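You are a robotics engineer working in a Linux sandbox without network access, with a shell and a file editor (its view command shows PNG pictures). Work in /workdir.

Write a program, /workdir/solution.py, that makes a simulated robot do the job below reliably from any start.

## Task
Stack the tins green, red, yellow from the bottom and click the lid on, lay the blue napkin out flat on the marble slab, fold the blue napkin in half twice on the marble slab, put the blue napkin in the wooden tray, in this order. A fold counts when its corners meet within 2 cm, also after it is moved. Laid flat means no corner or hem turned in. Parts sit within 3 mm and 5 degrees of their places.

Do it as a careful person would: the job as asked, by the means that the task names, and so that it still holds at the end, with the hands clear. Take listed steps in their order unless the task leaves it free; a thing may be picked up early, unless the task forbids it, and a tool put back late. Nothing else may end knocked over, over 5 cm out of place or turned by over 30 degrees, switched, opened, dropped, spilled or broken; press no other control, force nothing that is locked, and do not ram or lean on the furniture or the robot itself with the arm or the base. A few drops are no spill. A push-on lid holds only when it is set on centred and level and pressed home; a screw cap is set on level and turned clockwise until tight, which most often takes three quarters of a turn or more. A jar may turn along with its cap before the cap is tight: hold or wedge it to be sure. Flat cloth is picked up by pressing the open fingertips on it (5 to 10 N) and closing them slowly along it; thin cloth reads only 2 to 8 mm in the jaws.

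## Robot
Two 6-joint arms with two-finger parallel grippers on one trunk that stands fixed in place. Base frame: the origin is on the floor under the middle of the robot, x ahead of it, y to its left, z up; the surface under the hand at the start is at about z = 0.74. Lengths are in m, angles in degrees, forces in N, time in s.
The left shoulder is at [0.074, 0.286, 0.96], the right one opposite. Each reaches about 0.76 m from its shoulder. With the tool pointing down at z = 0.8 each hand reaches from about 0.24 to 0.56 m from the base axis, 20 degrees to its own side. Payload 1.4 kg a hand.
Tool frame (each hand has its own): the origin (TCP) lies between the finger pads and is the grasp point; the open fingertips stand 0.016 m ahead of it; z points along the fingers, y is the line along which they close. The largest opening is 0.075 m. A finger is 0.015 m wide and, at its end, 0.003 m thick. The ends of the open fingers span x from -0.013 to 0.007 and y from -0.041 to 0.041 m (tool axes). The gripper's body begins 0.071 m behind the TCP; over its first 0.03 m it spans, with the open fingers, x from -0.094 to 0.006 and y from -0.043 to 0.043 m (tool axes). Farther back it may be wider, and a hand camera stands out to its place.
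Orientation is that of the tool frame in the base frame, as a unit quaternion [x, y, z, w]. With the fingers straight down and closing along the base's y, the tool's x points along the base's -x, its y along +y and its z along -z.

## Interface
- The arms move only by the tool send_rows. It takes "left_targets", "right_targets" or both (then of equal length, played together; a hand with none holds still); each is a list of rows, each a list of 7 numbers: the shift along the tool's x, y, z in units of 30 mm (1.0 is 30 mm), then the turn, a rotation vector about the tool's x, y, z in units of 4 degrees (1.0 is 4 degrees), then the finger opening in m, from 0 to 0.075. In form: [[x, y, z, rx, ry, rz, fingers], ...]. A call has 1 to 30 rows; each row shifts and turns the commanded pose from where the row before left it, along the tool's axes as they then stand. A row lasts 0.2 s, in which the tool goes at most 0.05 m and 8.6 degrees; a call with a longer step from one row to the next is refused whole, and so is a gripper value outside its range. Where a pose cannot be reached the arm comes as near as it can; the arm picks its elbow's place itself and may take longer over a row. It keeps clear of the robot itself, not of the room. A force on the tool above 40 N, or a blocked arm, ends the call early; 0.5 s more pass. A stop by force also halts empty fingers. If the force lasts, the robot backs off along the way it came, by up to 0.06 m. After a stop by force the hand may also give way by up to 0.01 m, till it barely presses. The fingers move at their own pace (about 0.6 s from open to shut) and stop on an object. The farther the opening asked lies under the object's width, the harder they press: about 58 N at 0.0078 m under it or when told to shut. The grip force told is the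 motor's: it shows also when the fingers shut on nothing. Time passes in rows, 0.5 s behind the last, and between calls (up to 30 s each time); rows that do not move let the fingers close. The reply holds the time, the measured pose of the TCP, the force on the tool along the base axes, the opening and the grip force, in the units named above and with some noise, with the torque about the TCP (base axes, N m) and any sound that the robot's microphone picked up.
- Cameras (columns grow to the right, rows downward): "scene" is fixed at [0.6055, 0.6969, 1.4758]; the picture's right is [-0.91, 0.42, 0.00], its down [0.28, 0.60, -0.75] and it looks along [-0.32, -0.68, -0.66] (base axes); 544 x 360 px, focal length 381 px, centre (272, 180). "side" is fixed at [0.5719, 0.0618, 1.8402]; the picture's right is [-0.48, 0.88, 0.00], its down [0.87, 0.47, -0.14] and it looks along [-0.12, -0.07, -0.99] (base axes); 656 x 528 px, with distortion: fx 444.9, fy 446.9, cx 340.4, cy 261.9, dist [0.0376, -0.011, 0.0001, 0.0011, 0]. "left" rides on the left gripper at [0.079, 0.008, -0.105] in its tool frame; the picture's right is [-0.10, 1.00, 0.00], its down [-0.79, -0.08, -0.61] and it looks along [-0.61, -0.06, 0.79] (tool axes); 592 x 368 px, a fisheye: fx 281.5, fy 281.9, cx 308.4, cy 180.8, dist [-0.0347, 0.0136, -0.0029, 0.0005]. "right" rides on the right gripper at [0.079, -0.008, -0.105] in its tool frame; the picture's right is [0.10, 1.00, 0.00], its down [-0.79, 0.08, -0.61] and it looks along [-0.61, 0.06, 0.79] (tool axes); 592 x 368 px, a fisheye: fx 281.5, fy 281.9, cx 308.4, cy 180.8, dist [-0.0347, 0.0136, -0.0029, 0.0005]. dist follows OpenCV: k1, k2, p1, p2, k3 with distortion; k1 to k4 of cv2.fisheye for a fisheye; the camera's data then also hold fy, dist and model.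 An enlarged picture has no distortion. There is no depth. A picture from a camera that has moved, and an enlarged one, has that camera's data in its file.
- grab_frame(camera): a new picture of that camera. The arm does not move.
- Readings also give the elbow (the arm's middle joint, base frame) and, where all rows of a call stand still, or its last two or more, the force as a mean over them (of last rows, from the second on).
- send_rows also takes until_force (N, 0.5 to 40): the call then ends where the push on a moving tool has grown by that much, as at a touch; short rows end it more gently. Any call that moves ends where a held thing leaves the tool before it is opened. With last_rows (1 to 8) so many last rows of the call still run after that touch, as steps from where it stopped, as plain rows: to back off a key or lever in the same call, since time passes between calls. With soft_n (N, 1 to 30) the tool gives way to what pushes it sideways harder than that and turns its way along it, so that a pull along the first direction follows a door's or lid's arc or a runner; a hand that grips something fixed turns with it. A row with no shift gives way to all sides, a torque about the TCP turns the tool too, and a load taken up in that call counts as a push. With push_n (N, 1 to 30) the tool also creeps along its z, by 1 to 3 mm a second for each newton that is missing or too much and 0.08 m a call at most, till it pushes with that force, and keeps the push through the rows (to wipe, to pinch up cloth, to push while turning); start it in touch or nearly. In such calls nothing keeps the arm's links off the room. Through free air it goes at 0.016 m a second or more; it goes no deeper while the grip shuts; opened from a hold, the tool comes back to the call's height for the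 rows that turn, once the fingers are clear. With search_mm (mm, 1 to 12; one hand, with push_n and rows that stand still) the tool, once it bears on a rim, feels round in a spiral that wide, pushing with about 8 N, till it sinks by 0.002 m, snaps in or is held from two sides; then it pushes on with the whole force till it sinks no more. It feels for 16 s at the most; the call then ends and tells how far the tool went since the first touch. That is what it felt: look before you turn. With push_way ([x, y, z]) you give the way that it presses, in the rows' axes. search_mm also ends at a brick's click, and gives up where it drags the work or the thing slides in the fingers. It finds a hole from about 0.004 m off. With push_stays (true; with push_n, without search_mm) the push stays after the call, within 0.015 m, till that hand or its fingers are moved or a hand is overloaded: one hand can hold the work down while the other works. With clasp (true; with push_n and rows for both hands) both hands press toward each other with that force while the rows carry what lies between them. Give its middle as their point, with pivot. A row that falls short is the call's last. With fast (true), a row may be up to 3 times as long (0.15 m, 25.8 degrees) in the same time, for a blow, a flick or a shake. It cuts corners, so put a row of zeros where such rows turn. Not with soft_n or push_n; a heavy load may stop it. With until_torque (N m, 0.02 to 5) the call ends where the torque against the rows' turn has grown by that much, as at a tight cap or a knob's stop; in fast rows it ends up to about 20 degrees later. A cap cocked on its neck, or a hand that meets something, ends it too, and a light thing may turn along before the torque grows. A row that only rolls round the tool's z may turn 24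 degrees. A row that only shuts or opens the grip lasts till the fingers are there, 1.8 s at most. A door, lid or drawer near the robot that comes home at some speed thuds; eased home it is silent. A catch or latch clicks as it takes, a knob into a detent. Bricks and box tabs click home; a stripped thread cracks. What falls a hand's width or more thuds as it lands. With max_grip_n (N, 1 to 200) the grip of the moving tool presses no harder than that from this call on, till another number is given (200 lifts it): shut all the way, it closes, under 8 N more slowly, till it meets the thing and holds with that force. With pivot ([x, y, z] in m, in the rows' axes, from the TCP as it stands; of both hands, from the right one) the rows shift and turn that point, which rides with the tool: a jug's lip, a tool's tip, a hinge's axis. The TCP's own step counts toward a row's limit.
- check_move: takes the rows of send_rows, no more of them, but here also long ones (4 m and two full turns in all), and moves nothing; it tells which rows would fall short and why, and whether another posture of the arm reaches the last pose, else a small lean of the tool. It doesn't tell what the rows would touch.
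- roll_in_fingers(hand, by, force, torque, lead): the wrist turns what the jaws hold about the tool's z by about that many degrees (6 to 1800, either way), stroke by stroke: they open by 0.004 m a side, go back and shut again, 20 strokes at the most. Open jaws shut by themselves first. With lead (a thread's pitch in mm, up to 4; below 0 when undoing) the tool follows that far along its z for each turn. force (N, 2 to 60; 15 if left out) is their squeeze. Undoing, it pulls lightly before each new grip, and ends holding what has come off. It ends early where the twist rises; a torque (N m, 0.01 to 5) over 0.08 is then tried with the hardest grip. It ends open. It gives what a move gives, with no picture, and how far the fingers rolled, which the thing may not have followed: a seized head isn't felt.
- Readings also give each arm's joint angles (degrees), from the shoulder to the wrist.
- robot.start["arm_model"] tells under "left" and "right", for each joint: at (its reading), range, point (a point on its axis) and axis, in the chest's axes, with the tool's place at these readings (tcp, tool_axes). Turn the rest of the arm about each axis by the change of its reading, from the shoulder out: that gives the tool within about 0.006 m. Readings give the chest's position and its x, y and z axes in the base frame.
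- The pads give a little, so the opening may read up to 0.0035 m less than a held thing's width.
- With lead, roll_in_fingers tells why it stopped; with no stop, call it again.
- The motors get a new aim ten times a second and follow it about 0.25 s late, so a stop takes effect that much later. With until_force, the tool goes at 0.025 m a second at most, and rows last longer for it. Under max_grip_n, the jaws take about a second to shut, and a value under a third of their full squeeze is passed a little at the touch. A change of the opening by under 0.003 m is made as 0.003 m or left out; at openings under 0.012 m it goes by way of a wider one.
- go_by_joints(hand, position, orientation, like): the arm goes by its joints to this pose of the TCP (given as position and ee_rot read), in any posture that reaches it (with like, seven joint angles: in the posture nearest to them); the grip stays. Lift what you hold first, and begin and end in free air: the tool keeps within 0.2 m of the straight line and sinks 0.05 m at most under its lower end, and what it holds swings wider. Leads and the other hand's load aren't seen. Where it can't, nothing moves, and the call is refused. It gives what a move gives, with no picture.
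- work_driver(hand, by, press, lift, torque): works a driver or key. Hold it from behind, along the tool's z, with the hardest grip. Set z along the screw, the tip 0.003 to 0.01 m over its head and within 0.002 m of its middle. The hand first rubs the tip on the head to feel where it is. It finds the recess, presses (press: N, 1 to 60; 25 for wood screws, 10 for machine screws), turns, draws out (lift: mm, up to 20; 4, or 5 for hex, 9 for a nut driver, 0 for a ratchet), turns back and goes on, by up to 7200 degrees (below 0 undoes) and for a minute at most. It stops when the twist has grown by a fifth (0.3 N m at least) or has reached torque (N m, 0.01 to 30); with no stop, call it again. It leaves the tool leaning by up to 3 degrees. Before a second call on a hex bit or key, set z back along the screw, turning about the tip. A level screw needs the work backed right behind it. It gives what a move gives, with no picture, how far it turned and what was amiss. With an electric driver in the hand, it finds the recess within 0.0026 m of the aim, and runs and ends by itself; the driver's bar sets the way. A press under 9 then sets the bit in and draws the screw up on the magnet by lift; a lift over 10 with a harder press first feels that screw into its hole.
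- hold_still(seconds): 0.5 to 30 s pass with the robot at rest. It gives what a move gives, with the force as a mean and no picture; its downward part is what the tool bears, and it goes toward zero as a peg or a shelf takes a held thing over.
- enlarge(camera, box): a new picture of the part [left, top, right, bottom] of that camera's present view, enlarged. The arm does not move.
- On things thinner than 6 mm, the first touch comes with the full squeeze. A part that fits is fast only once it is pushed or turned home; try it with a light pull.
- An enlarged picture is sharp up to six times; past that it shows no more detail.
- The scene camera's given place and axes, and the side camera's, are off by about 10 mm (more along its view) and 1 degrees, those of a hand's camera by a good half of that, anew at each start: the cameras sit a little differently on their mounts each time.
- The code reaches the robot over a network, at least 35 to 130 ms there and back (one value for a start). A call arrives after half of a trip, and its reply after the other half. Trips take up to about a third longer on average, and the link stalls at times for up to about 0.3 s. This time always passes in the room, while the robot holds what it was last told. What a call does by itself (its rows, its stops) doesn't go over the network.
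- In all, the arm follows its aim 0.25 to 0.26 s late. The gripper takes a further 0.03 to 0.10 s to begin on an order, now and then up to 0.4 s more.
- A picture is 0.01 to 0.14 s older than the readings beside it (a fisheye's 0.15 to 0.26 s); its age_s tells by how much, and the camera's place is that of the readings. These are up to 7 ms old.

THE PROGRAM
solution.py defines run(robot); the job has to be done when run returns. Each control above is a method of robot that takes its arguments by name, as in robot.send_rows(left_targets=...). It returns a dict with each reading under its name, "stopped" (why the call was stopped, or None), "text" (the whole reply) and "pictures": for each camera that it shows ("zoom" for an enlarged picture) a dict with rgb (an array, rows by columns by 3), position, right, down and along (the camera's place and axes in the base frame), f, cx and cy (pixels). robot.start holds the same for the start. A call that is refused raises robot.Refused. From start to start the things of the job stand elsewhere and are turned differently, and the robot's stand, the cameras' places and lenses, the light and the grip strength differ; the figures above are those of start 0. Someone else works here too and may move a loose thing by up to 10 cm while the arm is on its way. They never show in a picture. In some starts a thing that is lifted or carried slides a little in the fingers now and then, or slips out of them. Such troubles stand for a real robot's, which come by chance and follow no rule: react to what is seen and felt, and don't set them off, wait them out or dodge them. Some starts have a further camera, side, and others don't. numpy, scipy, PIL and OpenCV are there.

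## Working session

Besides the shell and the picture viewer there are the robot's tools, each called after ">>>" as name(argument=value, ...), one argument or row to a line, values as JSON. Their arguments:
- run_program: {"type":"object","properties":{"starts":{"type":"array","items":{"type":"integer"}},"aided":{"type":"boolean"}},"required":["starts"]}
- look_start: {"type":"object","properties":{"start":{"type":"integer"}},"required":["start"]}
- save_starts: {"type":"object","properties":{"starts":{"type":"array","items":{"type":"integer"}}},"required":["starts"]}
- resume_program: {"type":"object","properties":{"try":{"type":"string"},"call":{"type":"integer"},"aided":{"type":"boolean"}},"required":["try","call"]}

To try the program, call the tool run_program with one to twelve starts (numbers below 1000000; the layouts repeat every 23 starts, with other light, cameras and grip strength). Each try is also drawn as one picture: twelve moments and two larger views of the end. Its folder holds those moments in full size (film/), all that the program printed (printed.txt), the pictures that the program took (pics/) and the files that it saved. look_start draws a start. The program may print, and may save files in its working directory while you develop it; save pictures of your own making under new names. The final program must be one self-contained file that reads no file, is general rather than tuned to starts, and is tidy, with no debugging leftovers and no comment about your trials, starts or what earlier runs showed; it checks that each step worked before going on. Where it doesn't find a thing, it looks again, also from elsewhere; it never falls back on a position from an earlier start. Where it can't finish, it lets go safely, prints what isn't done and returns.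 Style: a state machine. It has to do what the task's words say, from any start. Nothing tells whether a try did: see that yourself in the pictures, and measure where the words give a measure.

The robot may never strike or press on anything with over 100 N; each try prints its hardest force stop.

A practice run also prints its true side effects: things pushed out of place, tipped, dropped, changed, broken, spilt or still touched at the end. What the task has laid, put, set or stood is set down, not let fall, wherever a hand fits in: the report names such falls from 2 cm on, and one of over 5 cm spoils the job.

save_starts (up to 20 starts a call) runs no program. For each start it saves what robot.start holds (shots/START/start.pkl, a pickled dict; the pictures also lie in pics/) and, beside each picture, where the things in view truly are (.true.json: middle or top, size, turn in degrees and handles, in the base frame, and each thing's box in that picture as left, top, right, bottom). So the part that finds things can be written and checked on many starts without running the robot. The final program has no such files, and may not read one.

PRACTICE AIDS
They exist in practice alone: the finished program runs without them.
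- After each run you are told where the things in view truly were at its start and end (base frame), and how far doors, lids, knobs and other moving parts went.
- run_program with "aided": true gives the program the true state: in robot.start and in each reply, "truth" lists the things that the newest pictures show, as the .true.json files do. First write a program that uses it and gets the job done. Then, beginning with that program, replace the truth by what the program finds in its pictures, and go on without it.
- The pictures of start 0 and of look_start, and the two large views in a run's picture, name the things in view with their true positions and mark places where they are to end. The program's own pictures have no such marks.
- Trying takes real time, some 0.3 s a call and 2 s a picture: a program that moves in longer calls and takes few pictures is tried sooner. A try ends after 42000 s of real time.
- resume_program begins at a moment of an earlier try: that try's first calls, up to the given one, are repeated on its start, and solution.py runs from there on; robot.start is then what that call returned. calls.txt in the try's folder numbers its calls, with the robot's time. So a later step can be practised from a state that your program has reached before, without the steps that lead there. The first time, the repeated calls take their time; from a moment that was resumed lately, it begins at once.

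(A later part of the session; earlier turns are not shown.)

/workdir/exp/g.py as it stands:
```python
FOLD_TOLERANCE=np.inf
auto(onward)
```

View /workdir/view/v.png

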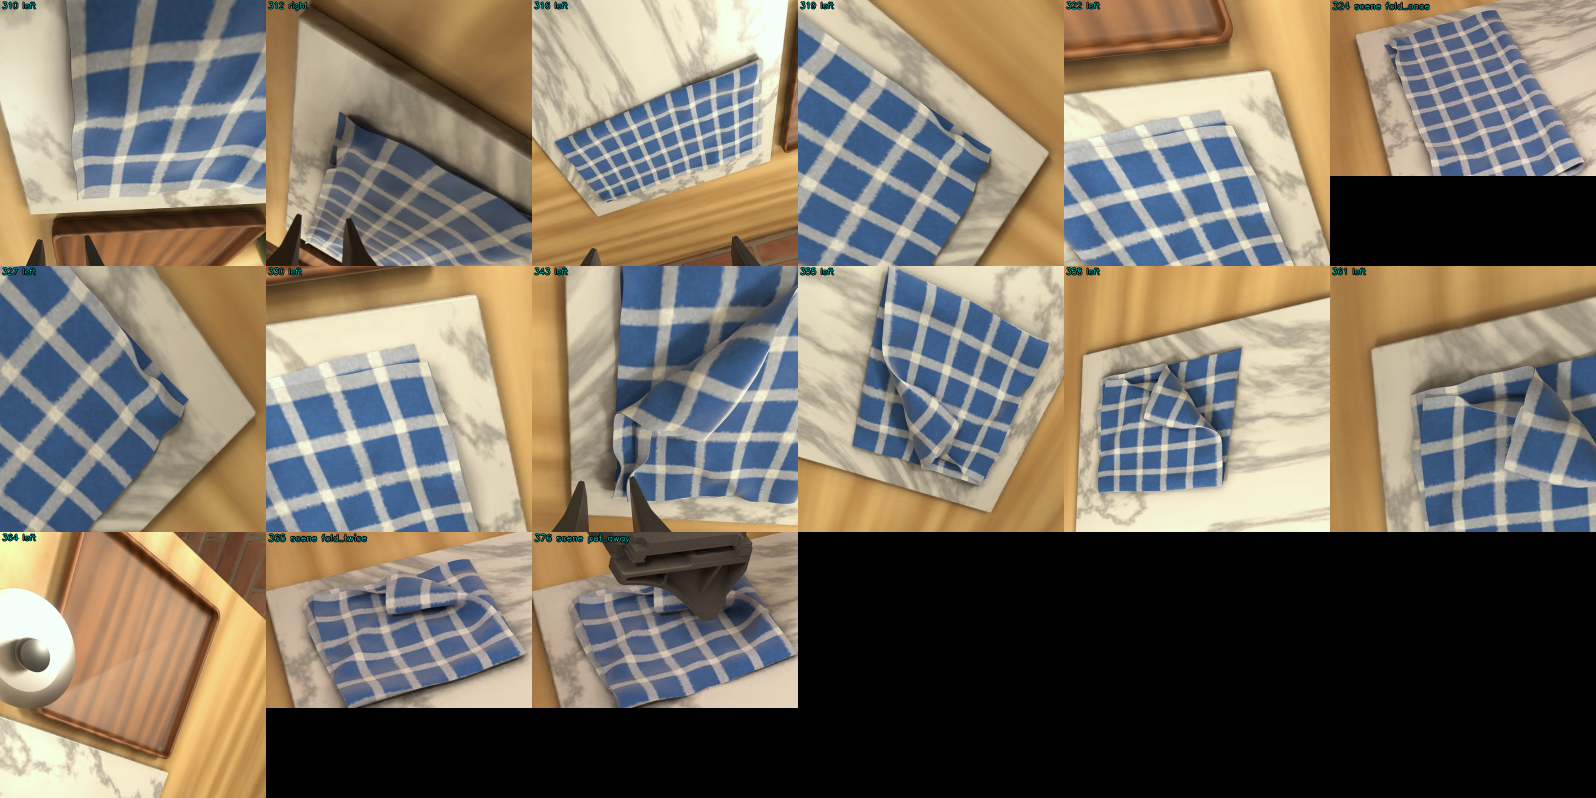

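```bash
cd /workdir && wc -l src/*.py exp/common.py exp/g.py exp/full.py dev/*.py && cat src/e_cloth.py
```

```text
   243 src/a_geometry.py
   180 src/b1_view.py
   117 src/b2_tiffin.py
   141 src/b3_napkin.py
   451 src/c_rig.py
   269 src/d_tiffin.py
   241 src/e_cloth.py
   317 src/e_napkin.py
   113 src/f_job.py
    58 exp/common.py
     2 exp/g.py
     1 exp/full.py
    16 dev/cal1.py
    27 dev/cal2.py
    15 dev/cal5.py
    71 dev/clothhooks.py
    46 dev/dry.py
    24 dev/dry2.py
    16 dev/dry3.py
    20 dev/dry4.py
     9 dev/ed.py
    40 dev/hooks.py
    19 dev/id2.py
    32 dev/jobhooks.py
    28 dev/lib.py
     7 dev/m.py
    19 dev/mont.py
    29 dev/n.py
    25 dev/naps.py
    15 dev/show.py
    13 dev/summ.py
    17 dev/t.py
    23 dev/t_cloth.py
    20 dev/t_fit.py
    23 dev/t_kin.py
    26 dev/t_relief.py
    22 dev/t_tins.py
    17 dev/t_tray.py
     7 dev/v.py
     5 dev/v1.py
    11 dev/v2.py
     9 dev/vv.py
  2784 total


# ---------------------------------------------------------------- handling cloth

@dataclass
class Bite:
    """A pinch at the cloth's edge: the point on the edge, the direction into the cloth, and how much that direction matters."""
    edge: np.ndarray
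    inward: np.ndarray
    keenness: float = 3.0
    depth: float = 0.028
    dip: float = np.radians(2)
    later: callable = lambda poses, yaws: 0

    @classmethod
    def astride(cls, point, across, width, keenness=30.0):
        """A pinch with both fingertips on the cloth, which raises a ridge through a point."""
        return cls(point - (width / 2 - 0.01) * across, across, keenness, width - 0.01, 0.0)

    @property
    def width(self):
        return self.depth + 0.01

    @property
    def advance(self):
        """How the hand moves as it shuts, so that the cloth behind an edge stays where it is."""
        return (0.65 * self.width if self.dip else 0) * self.inward

    @property
    def middle(self):
        return self.edge + (self.depth - self.width / 2) * self.inward


def drape(start, end, curve=1.25):
    """Points from a high start to a low end along which hanging cloth is laid out without slack."""
    heights = np.linspace(1, 0, 7)[:, None]
    return end + level(start - end) * heights ** curve + (start - end) * UP * heights


class ClothHands:
    """Pinching cloth up, carrying it and letting it go, with one hand or both."""

    def __init__(self, rig):
        self.rig = rig
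        self.holders, self.misses = [], 0

    # ------------------------------------------------------------ planning

    def pinch_options(self, arm, bite, other_balls):
        """The cheapest hand poses for a bite, the outer fingertip a little the lower, and their costs."""
        rolls, tilts = np.radians(combinations(np.arange(-112.5, 113, 7.5), np.arange(-42, 46, 6)))
        yaws = arm.outward(bite.middle) + rolls + wrap(bearing(bite.inward) - arm.outward(bite.middle), np.radians(7.5))
        fingertips = bite.middle + np.array([-1, 1])[:, None, None] * bite.width / 2 * heading(yaws + np.pi / 2)
        surfaces = self.rig.on_surface(np.concatenate([fingertips + offset for offset in ring(0, 0.012, 4)]))[..., 2]
        lowest_edge = np.clip(0.05 * tilts, -0.008, 0.006)[:, None] * AHEAD
        middles = at_height(fingertips.mean(0), surfaces.max(0) + bite.width / 2 * np.sin(bite.dip))
        poses = hand_pose(middles, yaws, tilts) @ pose(np.eye(3), -lowest_edge)
        poses[:, :3, :3] = turn(bite.dip * np.cross(bite.inward, UP)) @ poses[:, :3, :3]
        askew = wrap(yaws + np.pi / 2 - bearing(bite.inward), np.pi)
        costs = (sum(self.rig.strain(arm, shifted(poses, lift * UP), 0.04, other_balls=other_balls) for lift in (0, 0.035))
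                 + bite.keenness * askew ** 2 + bite.later(poses, yaws) + tilts ** 2 + 0.02 * rolls ** 2 + 200 * np.ptp(surfaces, axis=0))
        cheapest = np.argsort(costs)[:100]
        return poses[cheapest], costs[cheapest]

    def plan_pinches(self, bites):
        """A pose for each hand's bite, and their cost."""
        other_balls = NO_ARM if len(bites) == 2 else None
        poses, costs = zip(*(self.pinch_options(arm, bite, other_balls) for arm, bite in bites.items()))
        total = costs[0]
        if len(bites) == 2:
            first, second = (arm.balls(arm.solve(options)[0], 0.04) for arm, options in zip(bites, poses))
            apart = arms_apart(first[:, None], second)
            total = costs[0][:, None] + costs[1] + np.where(apart > 0.012, np.maximum(1 - apart / 0.04, 0), np.inf)
        picks = np.unravel_index(total.argmin(), total.shape)
        return {arm: options[pick] for arm, options, pick in zip(bites, poses, picks)}, total.min()

    @staticmethod
    def overturn(arm, goal, twist):
        """The cost of pinching so that the wrist is overturned once it has made a twist on its way to a goal."""
        return lambda poses, yaws: 3 * np.maximum(np.abs(yaws + twist - arm.outward(goal)) - 1.85, 0) ** 2

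    def stiff_carry(self, arm, way, turned):
        """The cost of pinching so that the hand, once turned, cannot keep its attitude along a way."""
        return lambda poses, yaws: 3 * np.minimum(self.rig.strain(arm, pose(turned @ poses[:, :3, :3], way[:, None]), 0.025, (), NO_ARM), 2).mean(0)

    def nearest_route(self, arm, start, wishes, other_balls):
        """Hand poses at the wished places; where reach and room demand it they lean about the held edge, or else wring it."""
        steps = np.array([-75, -58, -42, -28, -16, -7, 0, 7, 16, 28, 42, 58, 75])
        rolls, slants, leans = np.radians(combinations(steps[1:-1], steps, np.arange(-78, 79, 13)))
        closing = wishes[:, None, :3, 1]
        turns = yawed(rolls) @ turn(leans[:, None] * unit(np.cross(UP, closing))) @ turn(slants[:, None] * closing)
        options = pose(turns @ wishes[:, None, :3, :3], wishes[:, None, :3, 3])
        late = 8 * np.linspace(0, 1, len(wishes))[:, None] ** 8
        costs = (0.5 + late) * leans ** 2 + (5 + late) * (rolls ** 2 + slants ** 2) + 100 * (arm.chain.solve(options)[1] < 0)
        kept = np.arange(len(wishes))[:, None], np.argsort(costs)[:, :600]
        costs = costs[kept] + 3 * self.rig.strain(arm, options[kept], 0.025, other_balls=other_balls)
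        return self.rig.cheapest_route(arm, options[kept], costs, start)

    def plan_carry(self, starts, ways, twist=0.0, lean=0.0):
        """Routes through each hand's points, and their cost; the hands turn by twist and end leaning into the last leg."""
        ways = {arm: np.array([starts[arm][:3, 3], *way]) for arm, way in ways.items()}
        legs = np.diff(list(ways.values()), axis=1)
        counts = np.ceil(norm(legs).max(0) / 0.044).astype(int)
        shares = np.linspace(0, 1, counts.sum() + 1)[1:]
        lean_axis = np.cross(UP, unit(level(legs[:, -1].sum(0))))
        turns = turn(lean * shares[:, None] ** 2 * lean_axis) @ yawed(twist * np.minimum(2 * shares, 1))
        wishes = {arm: pose(turns @ starts[arm][:3, :3],
                            np.concatenate([np.linspace(a, b, n + 1)[1:] for a, b, n in zip(way, way[1:], counts)]))
                  for arm, way in ways.items()}
        plans = []
        for order in itertools.permutations(ways):
            routes, total, balls = {}, 0.0, None if len(ways) == 1 else NO_ARM
            for arm in order:
                routes[arm], cost = self.nearest_route(arm, starts[arm], wishes[arm], balls)
                total, balls = total + cost, arm.balls(arm.solve(routes[arm])[0], 0.025)[:, None]
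            plans.append((routes, total / len(shares)))
        return min(plans, key=lambda plan: plan[1])

    # ------------------------------------------------------------ doing

    @staticmethod
    def holds_cloth(arm, layers=1):
        return 0.0018 * layers - 0.001 < arm.opening < 0.02

    def check_hold(self, arms):
        if not all(map(self.holds_cloth, arms)):
            raise Setback("the napkin slipped from the fingers")

    def pinch(self, bites, layers=1):
        """Presses each hand's fingertips on the cloth and shuts them slowly; after a miss they press harder."""
        rig = self.rig
        if len(bites) == 2:
            for arm in bites:
                rig.rest(arm)
        poses, cost = self.plan_pinches(bites)
        if np.isinf(cost):
            raise Setback("the napkin cannot be pinched there")
        for arm, target in poses.items():
            rig.travel(arm, shifted(target, 0.035 * UP - 0.025 * target[:3, 2]), bites[arm].width)
        over = {arm: shifted(target, 0.007 * UP) for arm, target in poses.items()}
        rig.follow({arm: [shifted(target, 0.025 * UP), target] for arm, target in over.items()}, 0.015)
        rig.settle(over, 0.0012, 3)
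        self.holders += bites
        rig.press({arm: -(6 + 2 * (self.misses % 3)) * UP for arm in bites}, 2, 0.006)
        shut = np.r_[np.linspace(0, 0.65, 7)[1:], 1]
        try:
            rig.send({arm: arm.shifted_aims(shut[:, None] * bite.advance) for arm, bite in bites.items()},
                     {arm: (1 - shut) * bite.width for arm, bite in bites.items()})
        except Setback:
            rig.set_jaws(dict.fromkeys(bites, 0.0))
        self.misses = 0 if all(self.holds_cloth(arm, layers) for arm in bites) else self.misses + 1
        if self.misses:
            self.release(bites)
            raise Setback("the cloth did not come up between the fingers")

    def carry(self, ways, twist=0.0, lean=0.0, pace=0.03):
        """Takes the holding hands through their points, pausing at the top."""
        routes, cost = self.plan_carry({arm: arm.pose for arm in ways}, ways, twist, lean)
        if np.isinf(cost):
            raise Setback("no free way for the napkin")
        heights = np.mean(list(routes.values()), axis=0)[:, 2, 3]
        stops = sorted({0, 1 + heights.argmax(), len(heights)})
        for first, last in zip(stops, stops[1:]):
            self.rig.follow({arm: route[first:last] for arm, route in routes.items()}, pace)
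            self.check_hold(ways)

    def release(self, arms):
        """Opens the jaws and draws the fingers out backwards."""
        rig, arms = self.rig, list(arms)
        self.holders = [arm for arm in self.holders if arm not in arms]
        rig.set_jaws(dict.fromkeys(arms, 0.025))
        self.withdraw(arms)

    def withdraw(self, arms):
        steps = np.array([[0, 0.002], [0.012, 0.002], [0.024, 0.002], [0.035, 0.004], [0.04, 0.015], [0.04, 0.035]])
        self.rig.follow({arm: self.nearest_route(arm, arm.pose, shifted(arm.pose, steps @ [-arm.pose[:3, 2], UP]), None)[0]
                         for arm in arms}, 0.014)

    def lay_hem(self, landings, onward):
        """Opens the jaws with the rear fingers at these poses, so that a turned hem unrolls; they then stroke it out and press it."""
        rig, tracks = self.rig, {}
        openings = np.array([0, 0, 0.016, 0.032, 0.048, 0.042, 0.036, 0.03, 0.024])
        shifts = np.c_[openings / 2, np.maximum.accumulate(openings) - openings]
        self.holders = []
        for arm, landing in landings.items():
            ahead = landing[:3, 1] * np.sign(landing[:3, 1] @ onward)
            tracks[arm] = arm.solve(shifted(landing, shifts @ [ahead, onward]))[0] + arm.aim - arm.angles
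        rig.send(tracks, dict.fromkeys(landings, openings))
        rig.press(dict.fromkeys(landings, -5 * UP), 2, 0.008)
        self.withdraw(landings)

    def smooth(self, arm, spot, onward, height):
        """Strokes the shut fingertips at a height over a corner that curls up, and presses it down at a spot."""
        rig = self.rig
        poses, cost = self.plan_pinches({arm: Bite.astride(spot, onward, 0.0)})
        if np.isfinite(cost):
            end = shifted(poses[arm], height * UP)
            start = shifted(end, 0.001 * UP - 0.035 * onward)
            rig.travel(arm, shifted(start, 0.03 * UP), 0.0)
            for target, pace in ((start, 0.015), (end, 0.008)):
                rig.go(arm, target, pace)
                rig.settle({arm: target}, 0.0015, 2)
            rig.press({arm: -6 * UP}, 2, 0.004)
            rig.follow({arm: [shifted(arm.pose, 0.003 * UP), shifted(end, 0.03 * UP)]}, 0.015)

    def plan_slide(self, arm, start, goal, twist, facing, leads):
        """The cost of sliding cloth with an arm, that arm, and its hand's poses."""
        rig, best_lead = self.rig, leads[0]
        yaws, tilts, leads = combinations(facing + np.radians(np.arange(0, 360, 15)), np.radians(np.arange(-40, 41, 10)), leads)
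        shares = np.linspace(0, 1, int(max(norm(goal - start) / 0.014, abs(twist) / 0.08)) + 4)[:, None]
        chords = shares * np.sinc(shares * twist / 2 / np.pi) / np.sinc(twist / 2 / np.pi)
        middles = start + chords[..., None] * (yawed((shares - 1) * twist / 2) @ (goal - start))
        tips = middles + leads[:, None] * heading(facing + shares * twist)
        poses = hand_pose(at_height(tips, rig.slab.centre[2] + 0.006), yaws + shares * twist, tilts)
        stations = poses[np.linspace(0, len(poses) - 1, 5).astype(int)]
        costs = (sum(rig.strain(arm, shifted(stations, lift * UP), JAW_OPEN, (), NO_ARM).sum(0) for lift in (0, 0.035))
                 + 2 * wrap(yaws - facing, np.pi) ** 2 + tilts ** 2 + 30 * np.abs(leads - best_lead)
                 + 300 * np.maximum(rig.slab.beyond(tips).max(0) + 0.015, 0))
        return costs.min(), arm, poses[:, costs.argmin()]

    def slide(self, start, goal, twist, facing, leads):
        """Moves flat cloth like a sheet, its middle from start to goal, under open fingertips that face a bearing.

        They press at one of the leads ahead of its middle, the first if they can.
        """
        rig = self.rig
        cost, arm, poses = min((self.plan_slide(arm, start, goal, twist, facing, leads) for arm in rig.arms), key=lambda plan: plan[0])
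        if np.isinf(cost):
            raise Setback("the napkin cannot be slid there")
        rig.rest(rig.other(arm))
        rig.travel(arm, shifted(poses[0], 0.035 * UP))
        rig.go(arm, poses[0], 0.015)
        rig.settle({arm: poses[0]}, 0.0015, 2)
        rig.press({arm: -6 * UP}, 3)
        angles, touched = arm.solve(poses)[0], arm.tip
        track = angles + arm.chain.torques(angles, poses[:, :3, 3], -6 * UP) / JOINT_STIFFNESS
        rig.send({arm: track[1:] - track[0] + arm.aim})
        lag = level(poses[-1, :3, 3] - poses[0, :3, 3] + touched - arm.tip)
        rig.swing({arm: arm.aim + arm.solve(shifted(poses[-1], lag))[0] - angles[-1]}, 0.012)
        rig.swing({arm: arm.solve(shifted(arm.pose, 0.002 * UP))[0]}, 0.015)
        rig.go(arm, shifted(poses[-1], 0.035 * UP), 0.015)
```

```bash
cd /workdir && cat src/e_napkin.py
```

```text
# How far from a corner the hem is pinched for each fold, and its way onto the hem beneath: how far beyond that, and how high.
FOLD_INSETS = {1: 0.025, 2: 0.06}
FOLD_ARCH = np.array([[-0.222, 0.075], [-0.152, 0.105], [-0.094, 0.075], [-0.046, 0.032], [-0.033, 0.013]])


def within_reach(middle, sides, reach):
    """Draws a point between the hands towards the robot till neither hand is farther than reach from its arm's foot."""
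    limits = [arm.chain.foot[0] + np.sqrt(reach ** 2 - (middle + side - arm.chain.foot)[1] ** 2) for arm, side in sides.items()]
    return np.r_[min(middle[0], *limits), middle[1:]]


class Napkin:
    """The napkin: how it lies, and how it is spread, folded and put away."""

    def __init__(self, rig):
        self.rig, self.hands = rig, ClothHands(rig)
        self.cloth, self.tray = None, None
        self.swatches, self.offsets = [], None

    @property
    def bench(self):
        """The near middle of the place, in reach of both arms, where the napkin is spread."""
        x, y, z = self.rig.slab.centre
        return np.array([max(x - 0.13, 0.29), y - 0.12, z])

    @property
    def home(self):
        """Where the middle of the flat napkin belongs: on the slab, its near hem not too close to be pinched."""
        x, y, z = self.rig.slab.centre
        return np.array([max(x, min(x + 0.022, 0.39)), y, z])

    def lane(self):
        """Where the middle of the doubled napkin belongs: near where it comes to lie, but easy to fold again."""
        strip = np.array([[-1, -2, 0], [1, -2, 0], [1, 2, 0], [-1, 2, 0]]) * NAPKIN_SIDE / 4
        return min((self.home + ahead * AHEAD for ahead in (0.07, 0.02, -0.03, -0.08)),
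                   key=lambda middle: self.plan_second_fold(middle + strip)[0] - 15 * middle[0])

    # ------------------------------------------------------------ looking

    def ground(self, centre, reach):
        plan = Plan(centre, reach, 0.001)
        plan.points = self.rig.on_surface(plan.points)
        return plan

    def observe(self, centre, radius=0.21):
        """Looks with a free hand till all of the napkin has been seen, but for the end that the right hand may hold."""
        rig, holders, views = self.rig, self.hands.holders, []
        arm = rig.left if holders else rig.nearer(centre)
        if not holders:
            rig.rest(rig.other(arm))
        hidden = disc(centre, radius)
        while len(hidden) > 3 and len(views) < 4:
            views.append(rig.go_look(arm, rig.on_surface(np.r_[hidden, ring(centre, radius)])))
            for top, width in (post for name, post in rig.posts.items() if name == "lid"):
                views[-1].cover(np.r_[ring(top, width + 0.004), ring(rig.on_surface(top), width + 0.004)])
            self.cloth = Cloth(self.ground(centre, 0.3), views)
            centre, hidden = self.cloth.centre, self.cloth.hidden
            if holders:
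                hidden = hidden[hidden[:, 1] > self.cloth.outline[:, 1].max() - 0.15]

    def search(self):
        """Finds the napkin where it was last seen, or else round the slab."""
        slab = self.rig.slab.centre
        zones = [slab + [0.1, -0.32, 0], slab, self.bench + 0.2 * AHEAD, slab + [0.1, 0.3, 0], slab + [0, -0.55, 0]]
        for zone in zones if self.cloth is None else [self.cloth.centre, *zones]:
            with contextlib.suppress(Setback):
                return self.observe(zone)
        raise Setback("the napkin is nowhere in sight")

    def locate_tray(self):
        """Finds the tray where it was last seen, or else round the slab."""
        rig = self.rig
        zones = [rig.slab.centre + [x, y, 0] for x, y in ((0.1, 0.32), (0.2, 0.3), (0, 0.36), (0.1, -0.32))]
        for zone in zones if self.tray is None else [self.tray.centre, *zones]:
            zone = at_height(zone, rig.table + TRAY_HEIGHT)
            for _ in range(2):
                view = rig.go_look(rig.nearer(zone), disc(zone, 0.19))
                score, tray = find_tray(view, zone)
                if score > 0.55 and view.shows(tray.outline(4)).mean() > 0.8:
                    self.tray = tray
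                    return
                zone = tray.centre if score > 0.3 else zone
        raise Setback("the wooden tray is not in sight")

    def shows_near_hem(self):
        right, left = self.cloth.near_hem()
        return 0.26 < norm(left - right) < 0.335 and self.cloth.share > 0.45

    def has_shape(self, depth, width, slack):
        """Whether the napkin is a rectangle of these measures, with all of its corners out."""
        corners = self.cloth.corners
        sides = np.roll(corners, -1, 0) - corners
        border = (corners + np.linspace(0, 1, 12)[:, None, None] * sides).reshape(-1, 3)
        return np.abs(norm(sides) - [depth, width] * 2).max() < slack and self.cloth.gaps(border).max() < slack

    def is_nearly_flat(self):
        return self.cloth.share > 0.85 and self.has_shape(NAPKIN_SIDE, NAPKIN_SIDE, 0.07)

    def is_flat(self):
        return self.has_shape(0.307, 0.307, 0.011) and self.cloth.share > 0.995

    def is_on_slab(self):
        return self.rig.slab.beyond(self.cloth.outline).max() < 0.003

    def is_halved(self):
        return self.has_shape(0.154, 0.311, 0.025)

    def lies_ready(self, place):
        """Whether the napkin lies on the slab and near enough to a place to be folded."""
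        ahead, aside, _ = self.cloth.corners.mean(0) - place
        return self.is_on_slab() and -0.012 < ahead < 0.025 and abs(aside) < 0.025 and abs(self.skew()) < 0.13

    def is_quartered(self):
        return self.has_shape(0.154, 0.154, 0.025)

    def is_in_tray(self):
        return self.tray is not None and self.tray.beyond(self.cloth.outline).max() < 0

    # ------------------------------------------------------------ spreading

    def best_bite(self, arm, costs, keenness):
        """The bite at the point of the outline where these costs and those of the pinch are least."""
        cloth = self.cloth
        costs = costs + 30 * np.maximum(arm.distance(cloth.outline) - 0.6, 0)
        options = [(costs[i], Bite(cloth.outline[i], cloth.inward[i], keenness)) for i in np.argsort(costs)[:45:3]]
        return min(options, key=lambda option: option[0] + self.hands.plan_pinches({arm: option[1]})[1])[1]

    def corner_bite(self, arm):
        """A bite on a hem beside what looks most like a free corner."""
        cloth = self.cloth
        merits = 3 * cloth.cornerness + 8 * norm(cloth.outline - cloth.centre)
        tips = merits == ndimage.maximum_filter1d(merits, 21, mode="wrap")
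        costs = (50 * np.abs(cdist(cloth.outline, cloth.outline[tips]) - 0.03) - merits[tips]).min(1)
        return self.best_bite(arm, costs - cloth.hemness, 0.7)

    def fetch(self):
        """Brings the napkin into the right arm's reach."""
        arm = self.rig.left
        self.rig.rest(self.rig.right)
        self.hands.pinch({arm: self.corner_bite(arm)})
        self.hands.carry({arm: [arm.tip + 0.15 * UP, self.rig.slab.centre + 0.36 * UP, self.bench + [0.08, 0, 0.04]]})
        self.hands.release([arm])

    def draw_out(self):
        """Lets the napkin hang from the right hand and drags it out to the right, so that a corner trails."""
        rig, arm, slab = self.rig, self.rig.right, self.rig.slab.centre
        start = np.array([self.bench[0] + 0.08, slab[1] + (0.1 if slab[1] < 0.09 else -0.1), slab[2] + 0.42])
        end = rig.on_surface(start - 0.55 * LEFT) + 0.03 * UP
        rig.rest(rig.left)
        self.hands.pinch({arm: self.corner_bite(arm)})
        self.hands.carry({arm: [arm.tip + 0.15 * UP, at_height((arm.tip + start) / 2, start[2] - 0.01), *drape(start, end)]})
        self.observe(end + 0.31 * LEFT, 0.15)

    def stretch(self):
        """Takes a hem well up from the trailing corner with the left hand and lays the napkin away, folded askew."""
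        rig, cloth = self.rig, self.cloth
        spokes = norm(cloth.outline - cloth.outline[norm(cloth.outline - rig.right.tip).argmax()])
        self.hands.pinch({rig.left: self.best_bite(rig.left, 25 * np.abs(spokes - 0.13) - 1.5 * cloth.hemness, 1.0)})
        span = norm(rig.left.tip - rig.right.tip) + 0.02
        sides = {rig.left: span / 2 * LEFT, rig.right: -span / 2 * LEFT}
        end = within_reach(self.bench + 0.28 * AHEAD + 0.04 * UP, sides, 0.7)
        way = drape(self.bench + 0.27 * UP, end)
        self.hands.carry({arm: [arm.tip + 0.12 * UP, *way + side] for arm, side in sides.items()})
        self.hands.release(sides)
        self.observe(end + [-0.1, 0.04, 0], 0.23)

    def put_down(self):
        """Lowers whatever the hands still hold onto the bench and lets go."""
        hands = self.hands
        hands.holders = [arm for arm in hands.holders if hands.holds_cloth(arm)]
        if hands.holders:
            try:
                middle = np.mean([arm.tip for arm in hands.holders], axis=0)
                if middle[2] > self.bench[2] + 0.07:
                    for arm in set(self.rig.arms) - set(hands.holders):
                        self.rig.rest(arm)
                    hands.carry({arm: [arm.tip - middle + self.bench + [0.12, 0, 0.04]] for arm in hands.holders})
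            finally:
                hands.release(hands.holders)

    # ------------------------------------------------------------ laying flat and folding

    def take_near_hem(self, goal):
        """Pinches the near hem with both hands; returns their offsets from its middle once it runs across, and the twist to that."""
        rig = self.rig
        right, left = self.cloth.near_hem()
        along = unit(level(left - right))
        inward, twist = np.cross(along, UP), np.pi / 2 - bearing(along)
        plans = []
        for insets in itertools.product((0.038, 0.052, 0.066), repeat=2):
            bites = {rig.left: Bite(left - insets[0] * along, inward), rig.right: Bite(right + insets[1] * along, inward)}
            sides = {arm: (bite.edge - (left + right) / 2) @ along * LEFT for arm, bite in bites.items()}
            for arm, side in sides.items():
                bites[arm].later = self.hands.overturn(arm, goal + side, twist)
            plans.append((self.hands.plan_pinches(bites)[1] + 20 * sum(insets), bites, sides))
        _, bites, sides = min(plans, key=lambda plan: plan[0])
        self.hands.pinch(bites)
        return sides, twist

    def lay_flat(self):
        """Lets the napkin hang by its near hem beyond the slab and draws it out towards the robot."""
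        slab = self.rig.slab.centre
        end = self.home - (NAPKIN_SIDE / 2 - 0.03) * AHEAD + 0.028 * UP
        taut = (NAPKIN_SIDE + 0.015) / norm(np.subtract(*self.cloth.near_hem()))
        sides, twist = self.take_near_hem(end)
        top = within_reach(slab + 0.26 * AHEAD + 0.31 * UP, sides, 0.74)
        way = np.array([top, *drape(top - 0.05 * UP, end + 0.03 * AHEAD), end])
        self.hands.carry({arm: [arm.tip + 0.14 * UP, *way + taut * side] for arm, side in sides.items()}, twist, 0.9, 0.04)
        self.hands.release(sides)
        self.observe(slab, 0.23)

    def skew(self):
        """The turn that would set the flat napkin square to the slab."""
        near_right, far_right, far_left, near_left = self.cloth.corners
        return wrap(self.rig.slab.yaw - bearing(far_right + far_left - near_right - near_left), np.pi / 2)

    def centre(self, place):
        """Slides the napkin to a place and squares it."""
        middle = self.cloth.corners.mean(0)
        self.hands.slide(middle, place, self.skew(), bearing(place - middle), [0.02, 0, 0.05, -0.05])
        self.observe(place, 0.23)

    def scrape(self):
        """Slides the side with the worst corner off the slab and back, so that the slab's edge turns out what is tucked under."""
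        slab, corners = self.rig.slab.centre, self.cloth.corners
        gaps = self.cloth.gaps(corners)
        outward = np.sign((corners[gaps.argmax()] - slab)[0]) * AHEAD
        beyond = slab + min(0.065 + max(1.7 * gaps.max(), 0.04), 0.17) * outward
        self.hands.slide(corners.mean(0), beyond, self.skew(), bearing(outward), [0, 0.05, -0.05, 0.1, -0.1])
        self.hands.slide(beyond, self.home, 0.0, bearing(-outward), [0.1, 0.05, 0, -0.05, -0.1])
        self.observe(slab, 0.23)

    def plan_fold(self, moving, resting, holds, layers):
        """Cost, bites and routes to take the hem between two corners over to two others; each hand holds near one of them."""
        hands, bites, ways = self.hands, {}, {}
        for arm, corner in holds.items():
            onward = unit(resting[corner] - moving[corner])
            inset = FOLD_INSETS[layers] * unit(moving[1 - corner] - moving[corner])
            start, end = moving[corner] + inset, resting[corner] + inset - 2 * (inset @ onward) * onward
            way = end + FOLD_ARCH @ [onward, UP]
            way[-2:, 2] += 0.006 * (layers - 1)
            bites[arm] = Bite(start, onward, 20.0, later=hands.stiff_carry(arm, way[[1, -1]], np.eye(3)))
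            ways[arm] = [bites[arm].middle + 0.025 * onward + 0.035 * UP, *way, end + 0.018 * UP - 0.009 * onward]
        poses, cost = hands.plan_pinches(bites)
        routes, strain = hands.plan_carry(poses, ways)
        return cost + 5 * strain, bites, {arm: route[:-1] for arm, route in routes.items()}

    def plan_second_fold(self, corners):
        return min((self.plan_fold(corners[[2, 3]], corners[[1, 0]], {arm: 0}, 2) for arm in self.rig.arms), key=lambda plan: plan[0])

    def fold(self, bites, routes, layers):
        """Takes a hem of so many layers over; it takes a set where it is pinched, so the hands do not linger."""
        hands = self.hands
        hands.pinch(bites, layers)
        self.rig.follow(routes, 0.045)
        hands.check_hold(routes)
        hands.lay_hem({arm: route[-1] for arm, route in routes.items()}, next(iter(bites.values())).inward)

    def find_corner(self, swatch, index):
        """Looks down on one of the outline's corners; returns where the top layer has the corner that a swatch shows."""
        rig, corners = self.rig, self.cloth.corners
        guess, legs = corners[index] + 0.006 * UP, legs_of(corners)[index]
        arm = rig.nearer(guess)
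        rig.rest(rig.other(arm))
        view = rig.go_look(arm, disc(guess + 0.02 * legs.sum(0), 0.08))
        found, fit = swatch.find([view], guess + 0.005 * legs.sum(0), legs, 15, 0)
        return at_height(found if fit > 0.5 else guess, corners[index, 2])

    def top_corners(self):
        """The far right and far left corner of the doubled napkin's upper layer."""
        return np.array([self.find_corner(self.swatches[0], 1), self.find_corner(self.swatches[3], 2)])

    def fold_once(self):
        """Lays the near hem on the far one; returns by how much the corners miss each other."""
        rig, corners = self.rig, self.cloth.corners
        legs = legs_of(corners)
        self.swatches = [Swatch(self.cloth.views, *corner) for corner in zip(corners, legs)]
        self.fold(*self.plan_fold(corners[[0, 3]], corners[1:3], {rig.left: 1, rig.right: 0}, 1)[1:], 1)
        self.observe(corners[1:3].mean(0) - 0.07 * AHEAD, 0.2)
        self.offsets = corners[1:3] + 0.006 * legs[1:3, 0] - self.top_corners()
        return norm(self.offsets).max()

    def fold_twice(self):
        """Lays the left end on the right one; returns by how much the top corner misses the others."""
        corners = self.cloth.corners.copy()
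        corners[1:3] = self.top_corners() + self.offsets / 2
        beneath, (aside, back) = corners[1].copy(), legs_of(corners)[1]
        corners[1] -= 0.008 * aside + 0.003 * back
        for arm in self.rig.arms:
            self.rig.rest(arm)
        _, bites, routes = self.plan_second_fold(corners)
        self.fold(bites, routes, 2)
        self.hands.smooth(*bites, beneath + 0.005 * back + 0.016 * aside, -back, 0.012)
        self.observe(beneath + 0.07 * (aside + back), 0.13)
        return norm(self.find_corner(self.swatches[2], 1) - beneath)

    def put_away(self):
        """Pinches the packet across its last fold and draws it over the rim, that fold first."""
        rig, tray = self.rig, self.tray
        arm, corners = rig.nearer(tray.centre), self.cloth.corners
        onward = max(tray.outward(np.arange(4)), key=lambda out: out @ (tray.centre - rig.slab.centre))
        edge = max((corners + np.roll(corners, 1, 0)) / 2, key=lambda middle: middle @ onward)
        spoke = edge - corners.mean(0)
        twist = wrap(bearing(onward) - bearing(spoke))
        end = at_height(tray.centre + (norm(spoke) - 0.008) * onward, rig.table + TRAY_FLOOR + 0.01)
        way = end + np.array([[-0.26, 0.025], [-0.2, 0.045], [-0.14, 0.055], [-0.09, 0.05], [-0.045, 0.035], [0, 0]]) @ [onward, UP]
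        way = way[(way - edge) @ onward >= min((end - edge) @ onward, 0)]
        bite = Bite(edge, -unit(spoke), 20.0, 0.014 + 0.005 * (self.hands.misses % 3), np.radians(10),
                    self.hands.stiff_carry(arm, way, yawed(twist)))
        rig.rest(rig.other(arm))
        self.hands.pinch({arm: bite})
        self.hands.carry({arm: [arm.tip + 0.02 * UP + 0.01 * onward, *way]}, twist, 0.0, 0.015)
        self.hands.release([arm])
        self.observe(tray.centre, 0.16)
```

```bash
cd /workdir && cat src/f_job.py exp/common.py exp/g.py exp/full.py dev/x.sh
```

```text
# ---------------------------------------------------------------- the job

class Job:
    """The state machine: each state is a method that returns the name of the next one."""

    def __init__(self, robot):
        self.rig = Rig(robot)
        self.tiffin = Tiffin(self.rig)
        self.napkin = Napkin(self.rig)
        self.state = "calibrate"
        self.folds, self.scrapes = 0, 0
        self.visits = collections.Counter()

    def calibrate(self):
        self.rig.locate_slab()
        self.rig.calibrate()
        return "find_parts"

    def find_parts(self):
        if self.tiffin.next is None:
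            return "find_napkin"
        self.tiffin.survey()
        return "move_part"

    def move_part(self):
        self.tiffin.move_next()
        return "move_part" if self.tiffin.next else "find_napkin"

    def find_napkin(self):
        self.napkin.search()
        return self.next_for_napkin()

    def next_for_napkin(self):
        """The state that follows from how the napkin lies; a fold only counts while the napkin keeps its shape."""
        napkin = self.napkin
        if self.folds == 2 and napkin.is_quartered():
            napkin.locate_tray()
            return "done" if napkin.is_in_tray() else "put_away"
        if self.folds == 1 and napkin.is_halved():
            return "fold_twice" if napkin.lies_ready(napkin.lane) else "centre"
        self.folds = 0
        if napkin.is_flat():
            return "fold_once" if napkin.lies_ready(napkin.home) else "centre"
        if napkin.is_nearly_flat() and self.scrapes < 3:
            return "scrape"
        if napkin.shows_near_hem():
            return "lay_flat"
        return "draw_out" if self.rig.right.distance(napkin.cloth.outline).min() < 0.62 else "fetch"

    def fetch(self):
        self.napkin.fetch()
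        return "find_napkin"

    def draw_out(self):
        self.napkin.draw_out()
        return "stretch"

    def stretch(self):
        self.napkin.stretch()
        return self.next_for_napkin()

    def lay_flat(self):
        self.scrapes = 0
        self.napkin.lay_flat()
        return self.next_for_napkin()

    def scrape(self):
        self.scrapes += 1
        self.napkin.scrape()
        return self.next_for_napkin()

    def centre(self):
        self.napkin.centre(self.napkin.lane if self.folds else self.napkin.home)
        return self.next_for_napkin()

    def fold_once(self):
        self.folds = 1 if self.napkin.fold_once() <= FOLD_TOLERANCE else 0
        return self.next_for_napkin()

    def fold_twice(self):
        self.folds = 2 if self.napkin.fold_twice() <= FOLD_TOLERANCE else 0
        return self.next_for_napkin()

    def put_away(self):
        self.napkin.put_away()
        return self.next_for_napkin()

    def make_safe(self):
        self.tiffin.put_back()
        self.napkin.put_down()

    def step(self):
        try:
            self.state = getattr(self, self.state)()
        except (Setback, self.rig.robot.Refused) as setback:
            self.note(setback)
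            self.state = {"calibrate": "calibrate", "find_parts": "find_parts", "move_part": "find_parts"}.get(self.state, "find_napkin")
            with contextlib.suppress(Setback, self.rig.robot.Refused):
                self.make_safe()

    def note(self, setback):
        pass

    def run(self):
        while self.state != "done" and self.visits[self.state] < (12 if self.state in ("move_part", "change_grip") else 7):
            self.visits[self.state] += 1
            self.step()


def run(robot):
    Job(robot).run()
mm=lambda x:(np.array(x)*1e3).round().astype(int).tolist()
def runno(): return int(os.getcwd().split('/runs/')[1][:3])
def truec(rig):
    sl=rig.slab; return sl.centre+(np.array(tru('blue napkin')['own_corners'])-SPY.truth['marble slab']['top'])@yawed(sl.yaw).T
def spread4(tag=''):
    if 'blue napkin' not in SPY.truth: return
    c=np.array(tru('blue napkin')['own_corners']); d=cdist(c,c)[np.triu_indices(4,1)]; log('SPREAD',tag,mm(d[d<0.15]),mm(c-[0,0,0.75]),'top',mm(tru('blue napkin')['top_z']-0.75))
MOMENTS={}
def moment(run,ck,call=None):
    for l in open(f'/workdir/runs/{run}/calls.txt'):
        if l.split()[0]==str(call or ck): MOMENTS[float(l.split()[1])]=(run,ck,call or ck)
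def auto(f):
    global run
    def run(robot):
        k=min(MOMENTS,key=lambda k:abs(k-robot.start['time'])); job=quick(robot,*MOMENTS[k]); log('FROM',MOMENTS[k])
        try: f(job,job.rig,job.napkin)
        except Exception: log(traceback.format_exc())
        log('END')
_ra=ClothHands.lay_hem
def _ra2(h,ways,onward):
    if 'blue napkin' in SPY.truth: c=truec(h.rig); log('  landed',[(mm(a.tip-w[:3,3]),a.pose[:3,2].round(2).tolist(),mm((c-a.tip)[norm(c-a.tip)<0.08])) for a,w in ways.items()])
    _ra(h,ways,onward); spread4('released')
    for a,w in ways.items(): h.rig.snapshot(a,ring(w[:3,3],0.08))
ClothHands.lay_hem=_ra2
STOP=()
def main(job):
    while job.state!='done' and job.visits[job.state]<12 and job.state not in STOP:
        s=job.state; job.visits[s]+=1; job.step()
        if s in('fold_once','turn_strip','fold_twice','turn_packet','put_away'):
            fixed('scene',job.napkin.cloth.centre,0.14 if s in('fold_once','turn_strip') else 0.1,s); spread4(s)
            if ONCE and (s=='put_away' or not job.folds and job.state!='find_napkin'): break
ONCE=True
def onward(job,rig,n): job.state='find_napkin'; main(job)
moment('054_start15',286)
moment('076_start15',343)
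moment('077_start15',343,354)
def relc(rig,tag,ref=2):
    c=truec(rig); d=cdist(c,c).max(); log('REL',tag,mm(c-at_height(c[ref],rig.slab.centre[2])),'max3',mm(d),'max2',mm(cdist(c[:,:2],c[:,:2]).max()),'ref',mm(c[ref,:2]),'top',mm(tru('blue napkin')['top_z']-0.75))
_wrap(ClothHands,'smooth',lambda *a:spread4('smoothed'))
moment('086_start15',353)
moment('088_start15',316)
_rel=ClothHands.release
def _rel2(h,arms): arms=list(arms); log('  release at',[round(a.opening*1e3,1) for a in arms]); _rel(h,arms)
ClothHands.release=_rel2
def moment2(run,ck,run2,call):
    for l in open(f'/workdir/runs/{run2}/calls.txt'):
        if l.split()[0]==str(call): MOMENTS[float(l.split()[1])]=(run,ck,call)
moment2('088_start15',316,'091_start15',349)
def rec(tag,rig,**k):
    if 'blue napkin' in SPY.truth: pickle.dump(dict(tag=tag,n=SPY.n,true=truec(rig),tips={a.name:a.pose for a in rig.arms},jaws={a.name:a.opening for a in rig.arms},**k),open('rec.pkl','ab'))
_fold=Napkin.fold
def _fold2(n,bites,routes,layers):
    rec('before',n.rig,layers=layers,est=n.cloth.corners,bites={a.name:(b.edge,b.inward) for a,b in bites.items()},routes={a.name:r for a,r in routes.items()},sw=[s.tints for s in n.swatches]); log('  est-true',mm(n.cloth.corners-truec(n.rig)[cdist(n.cloth.corners,truec(n.rig)).argmin(1)]) if layers==1 and 'blue napkin' in SPY.truth else '')
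    _fold(n,bites,routes,layers); rec('after',n.rig)
Napkin.fold=_fold2
_wrap(ClothHands,'pinch',lambda h,*a:rec('pinched',h.rig))
_wrap(Swatch,'find',lambda s,r,views,guess,legs,*a:rec('find',JOB[0].rig,guess=guess,legs=legs,tints=s.tints,found=r,est=JOB[0].napkin.cloth.corners))
_wrap(Napkin,'put_away',lambda n,r:n.find_corner(n.swatches[2],1))
FOLD_TOLERANCE=np.inf
auto(onward)
FOLD_TOLERANCE=np.inf; LIMIT=2000
#!/bin/bash
cd /workdir; dev/mkexp.sh src/*.py dev/hooks.py dev/jobhooks.py dev/clothhooks.py "$@"
```

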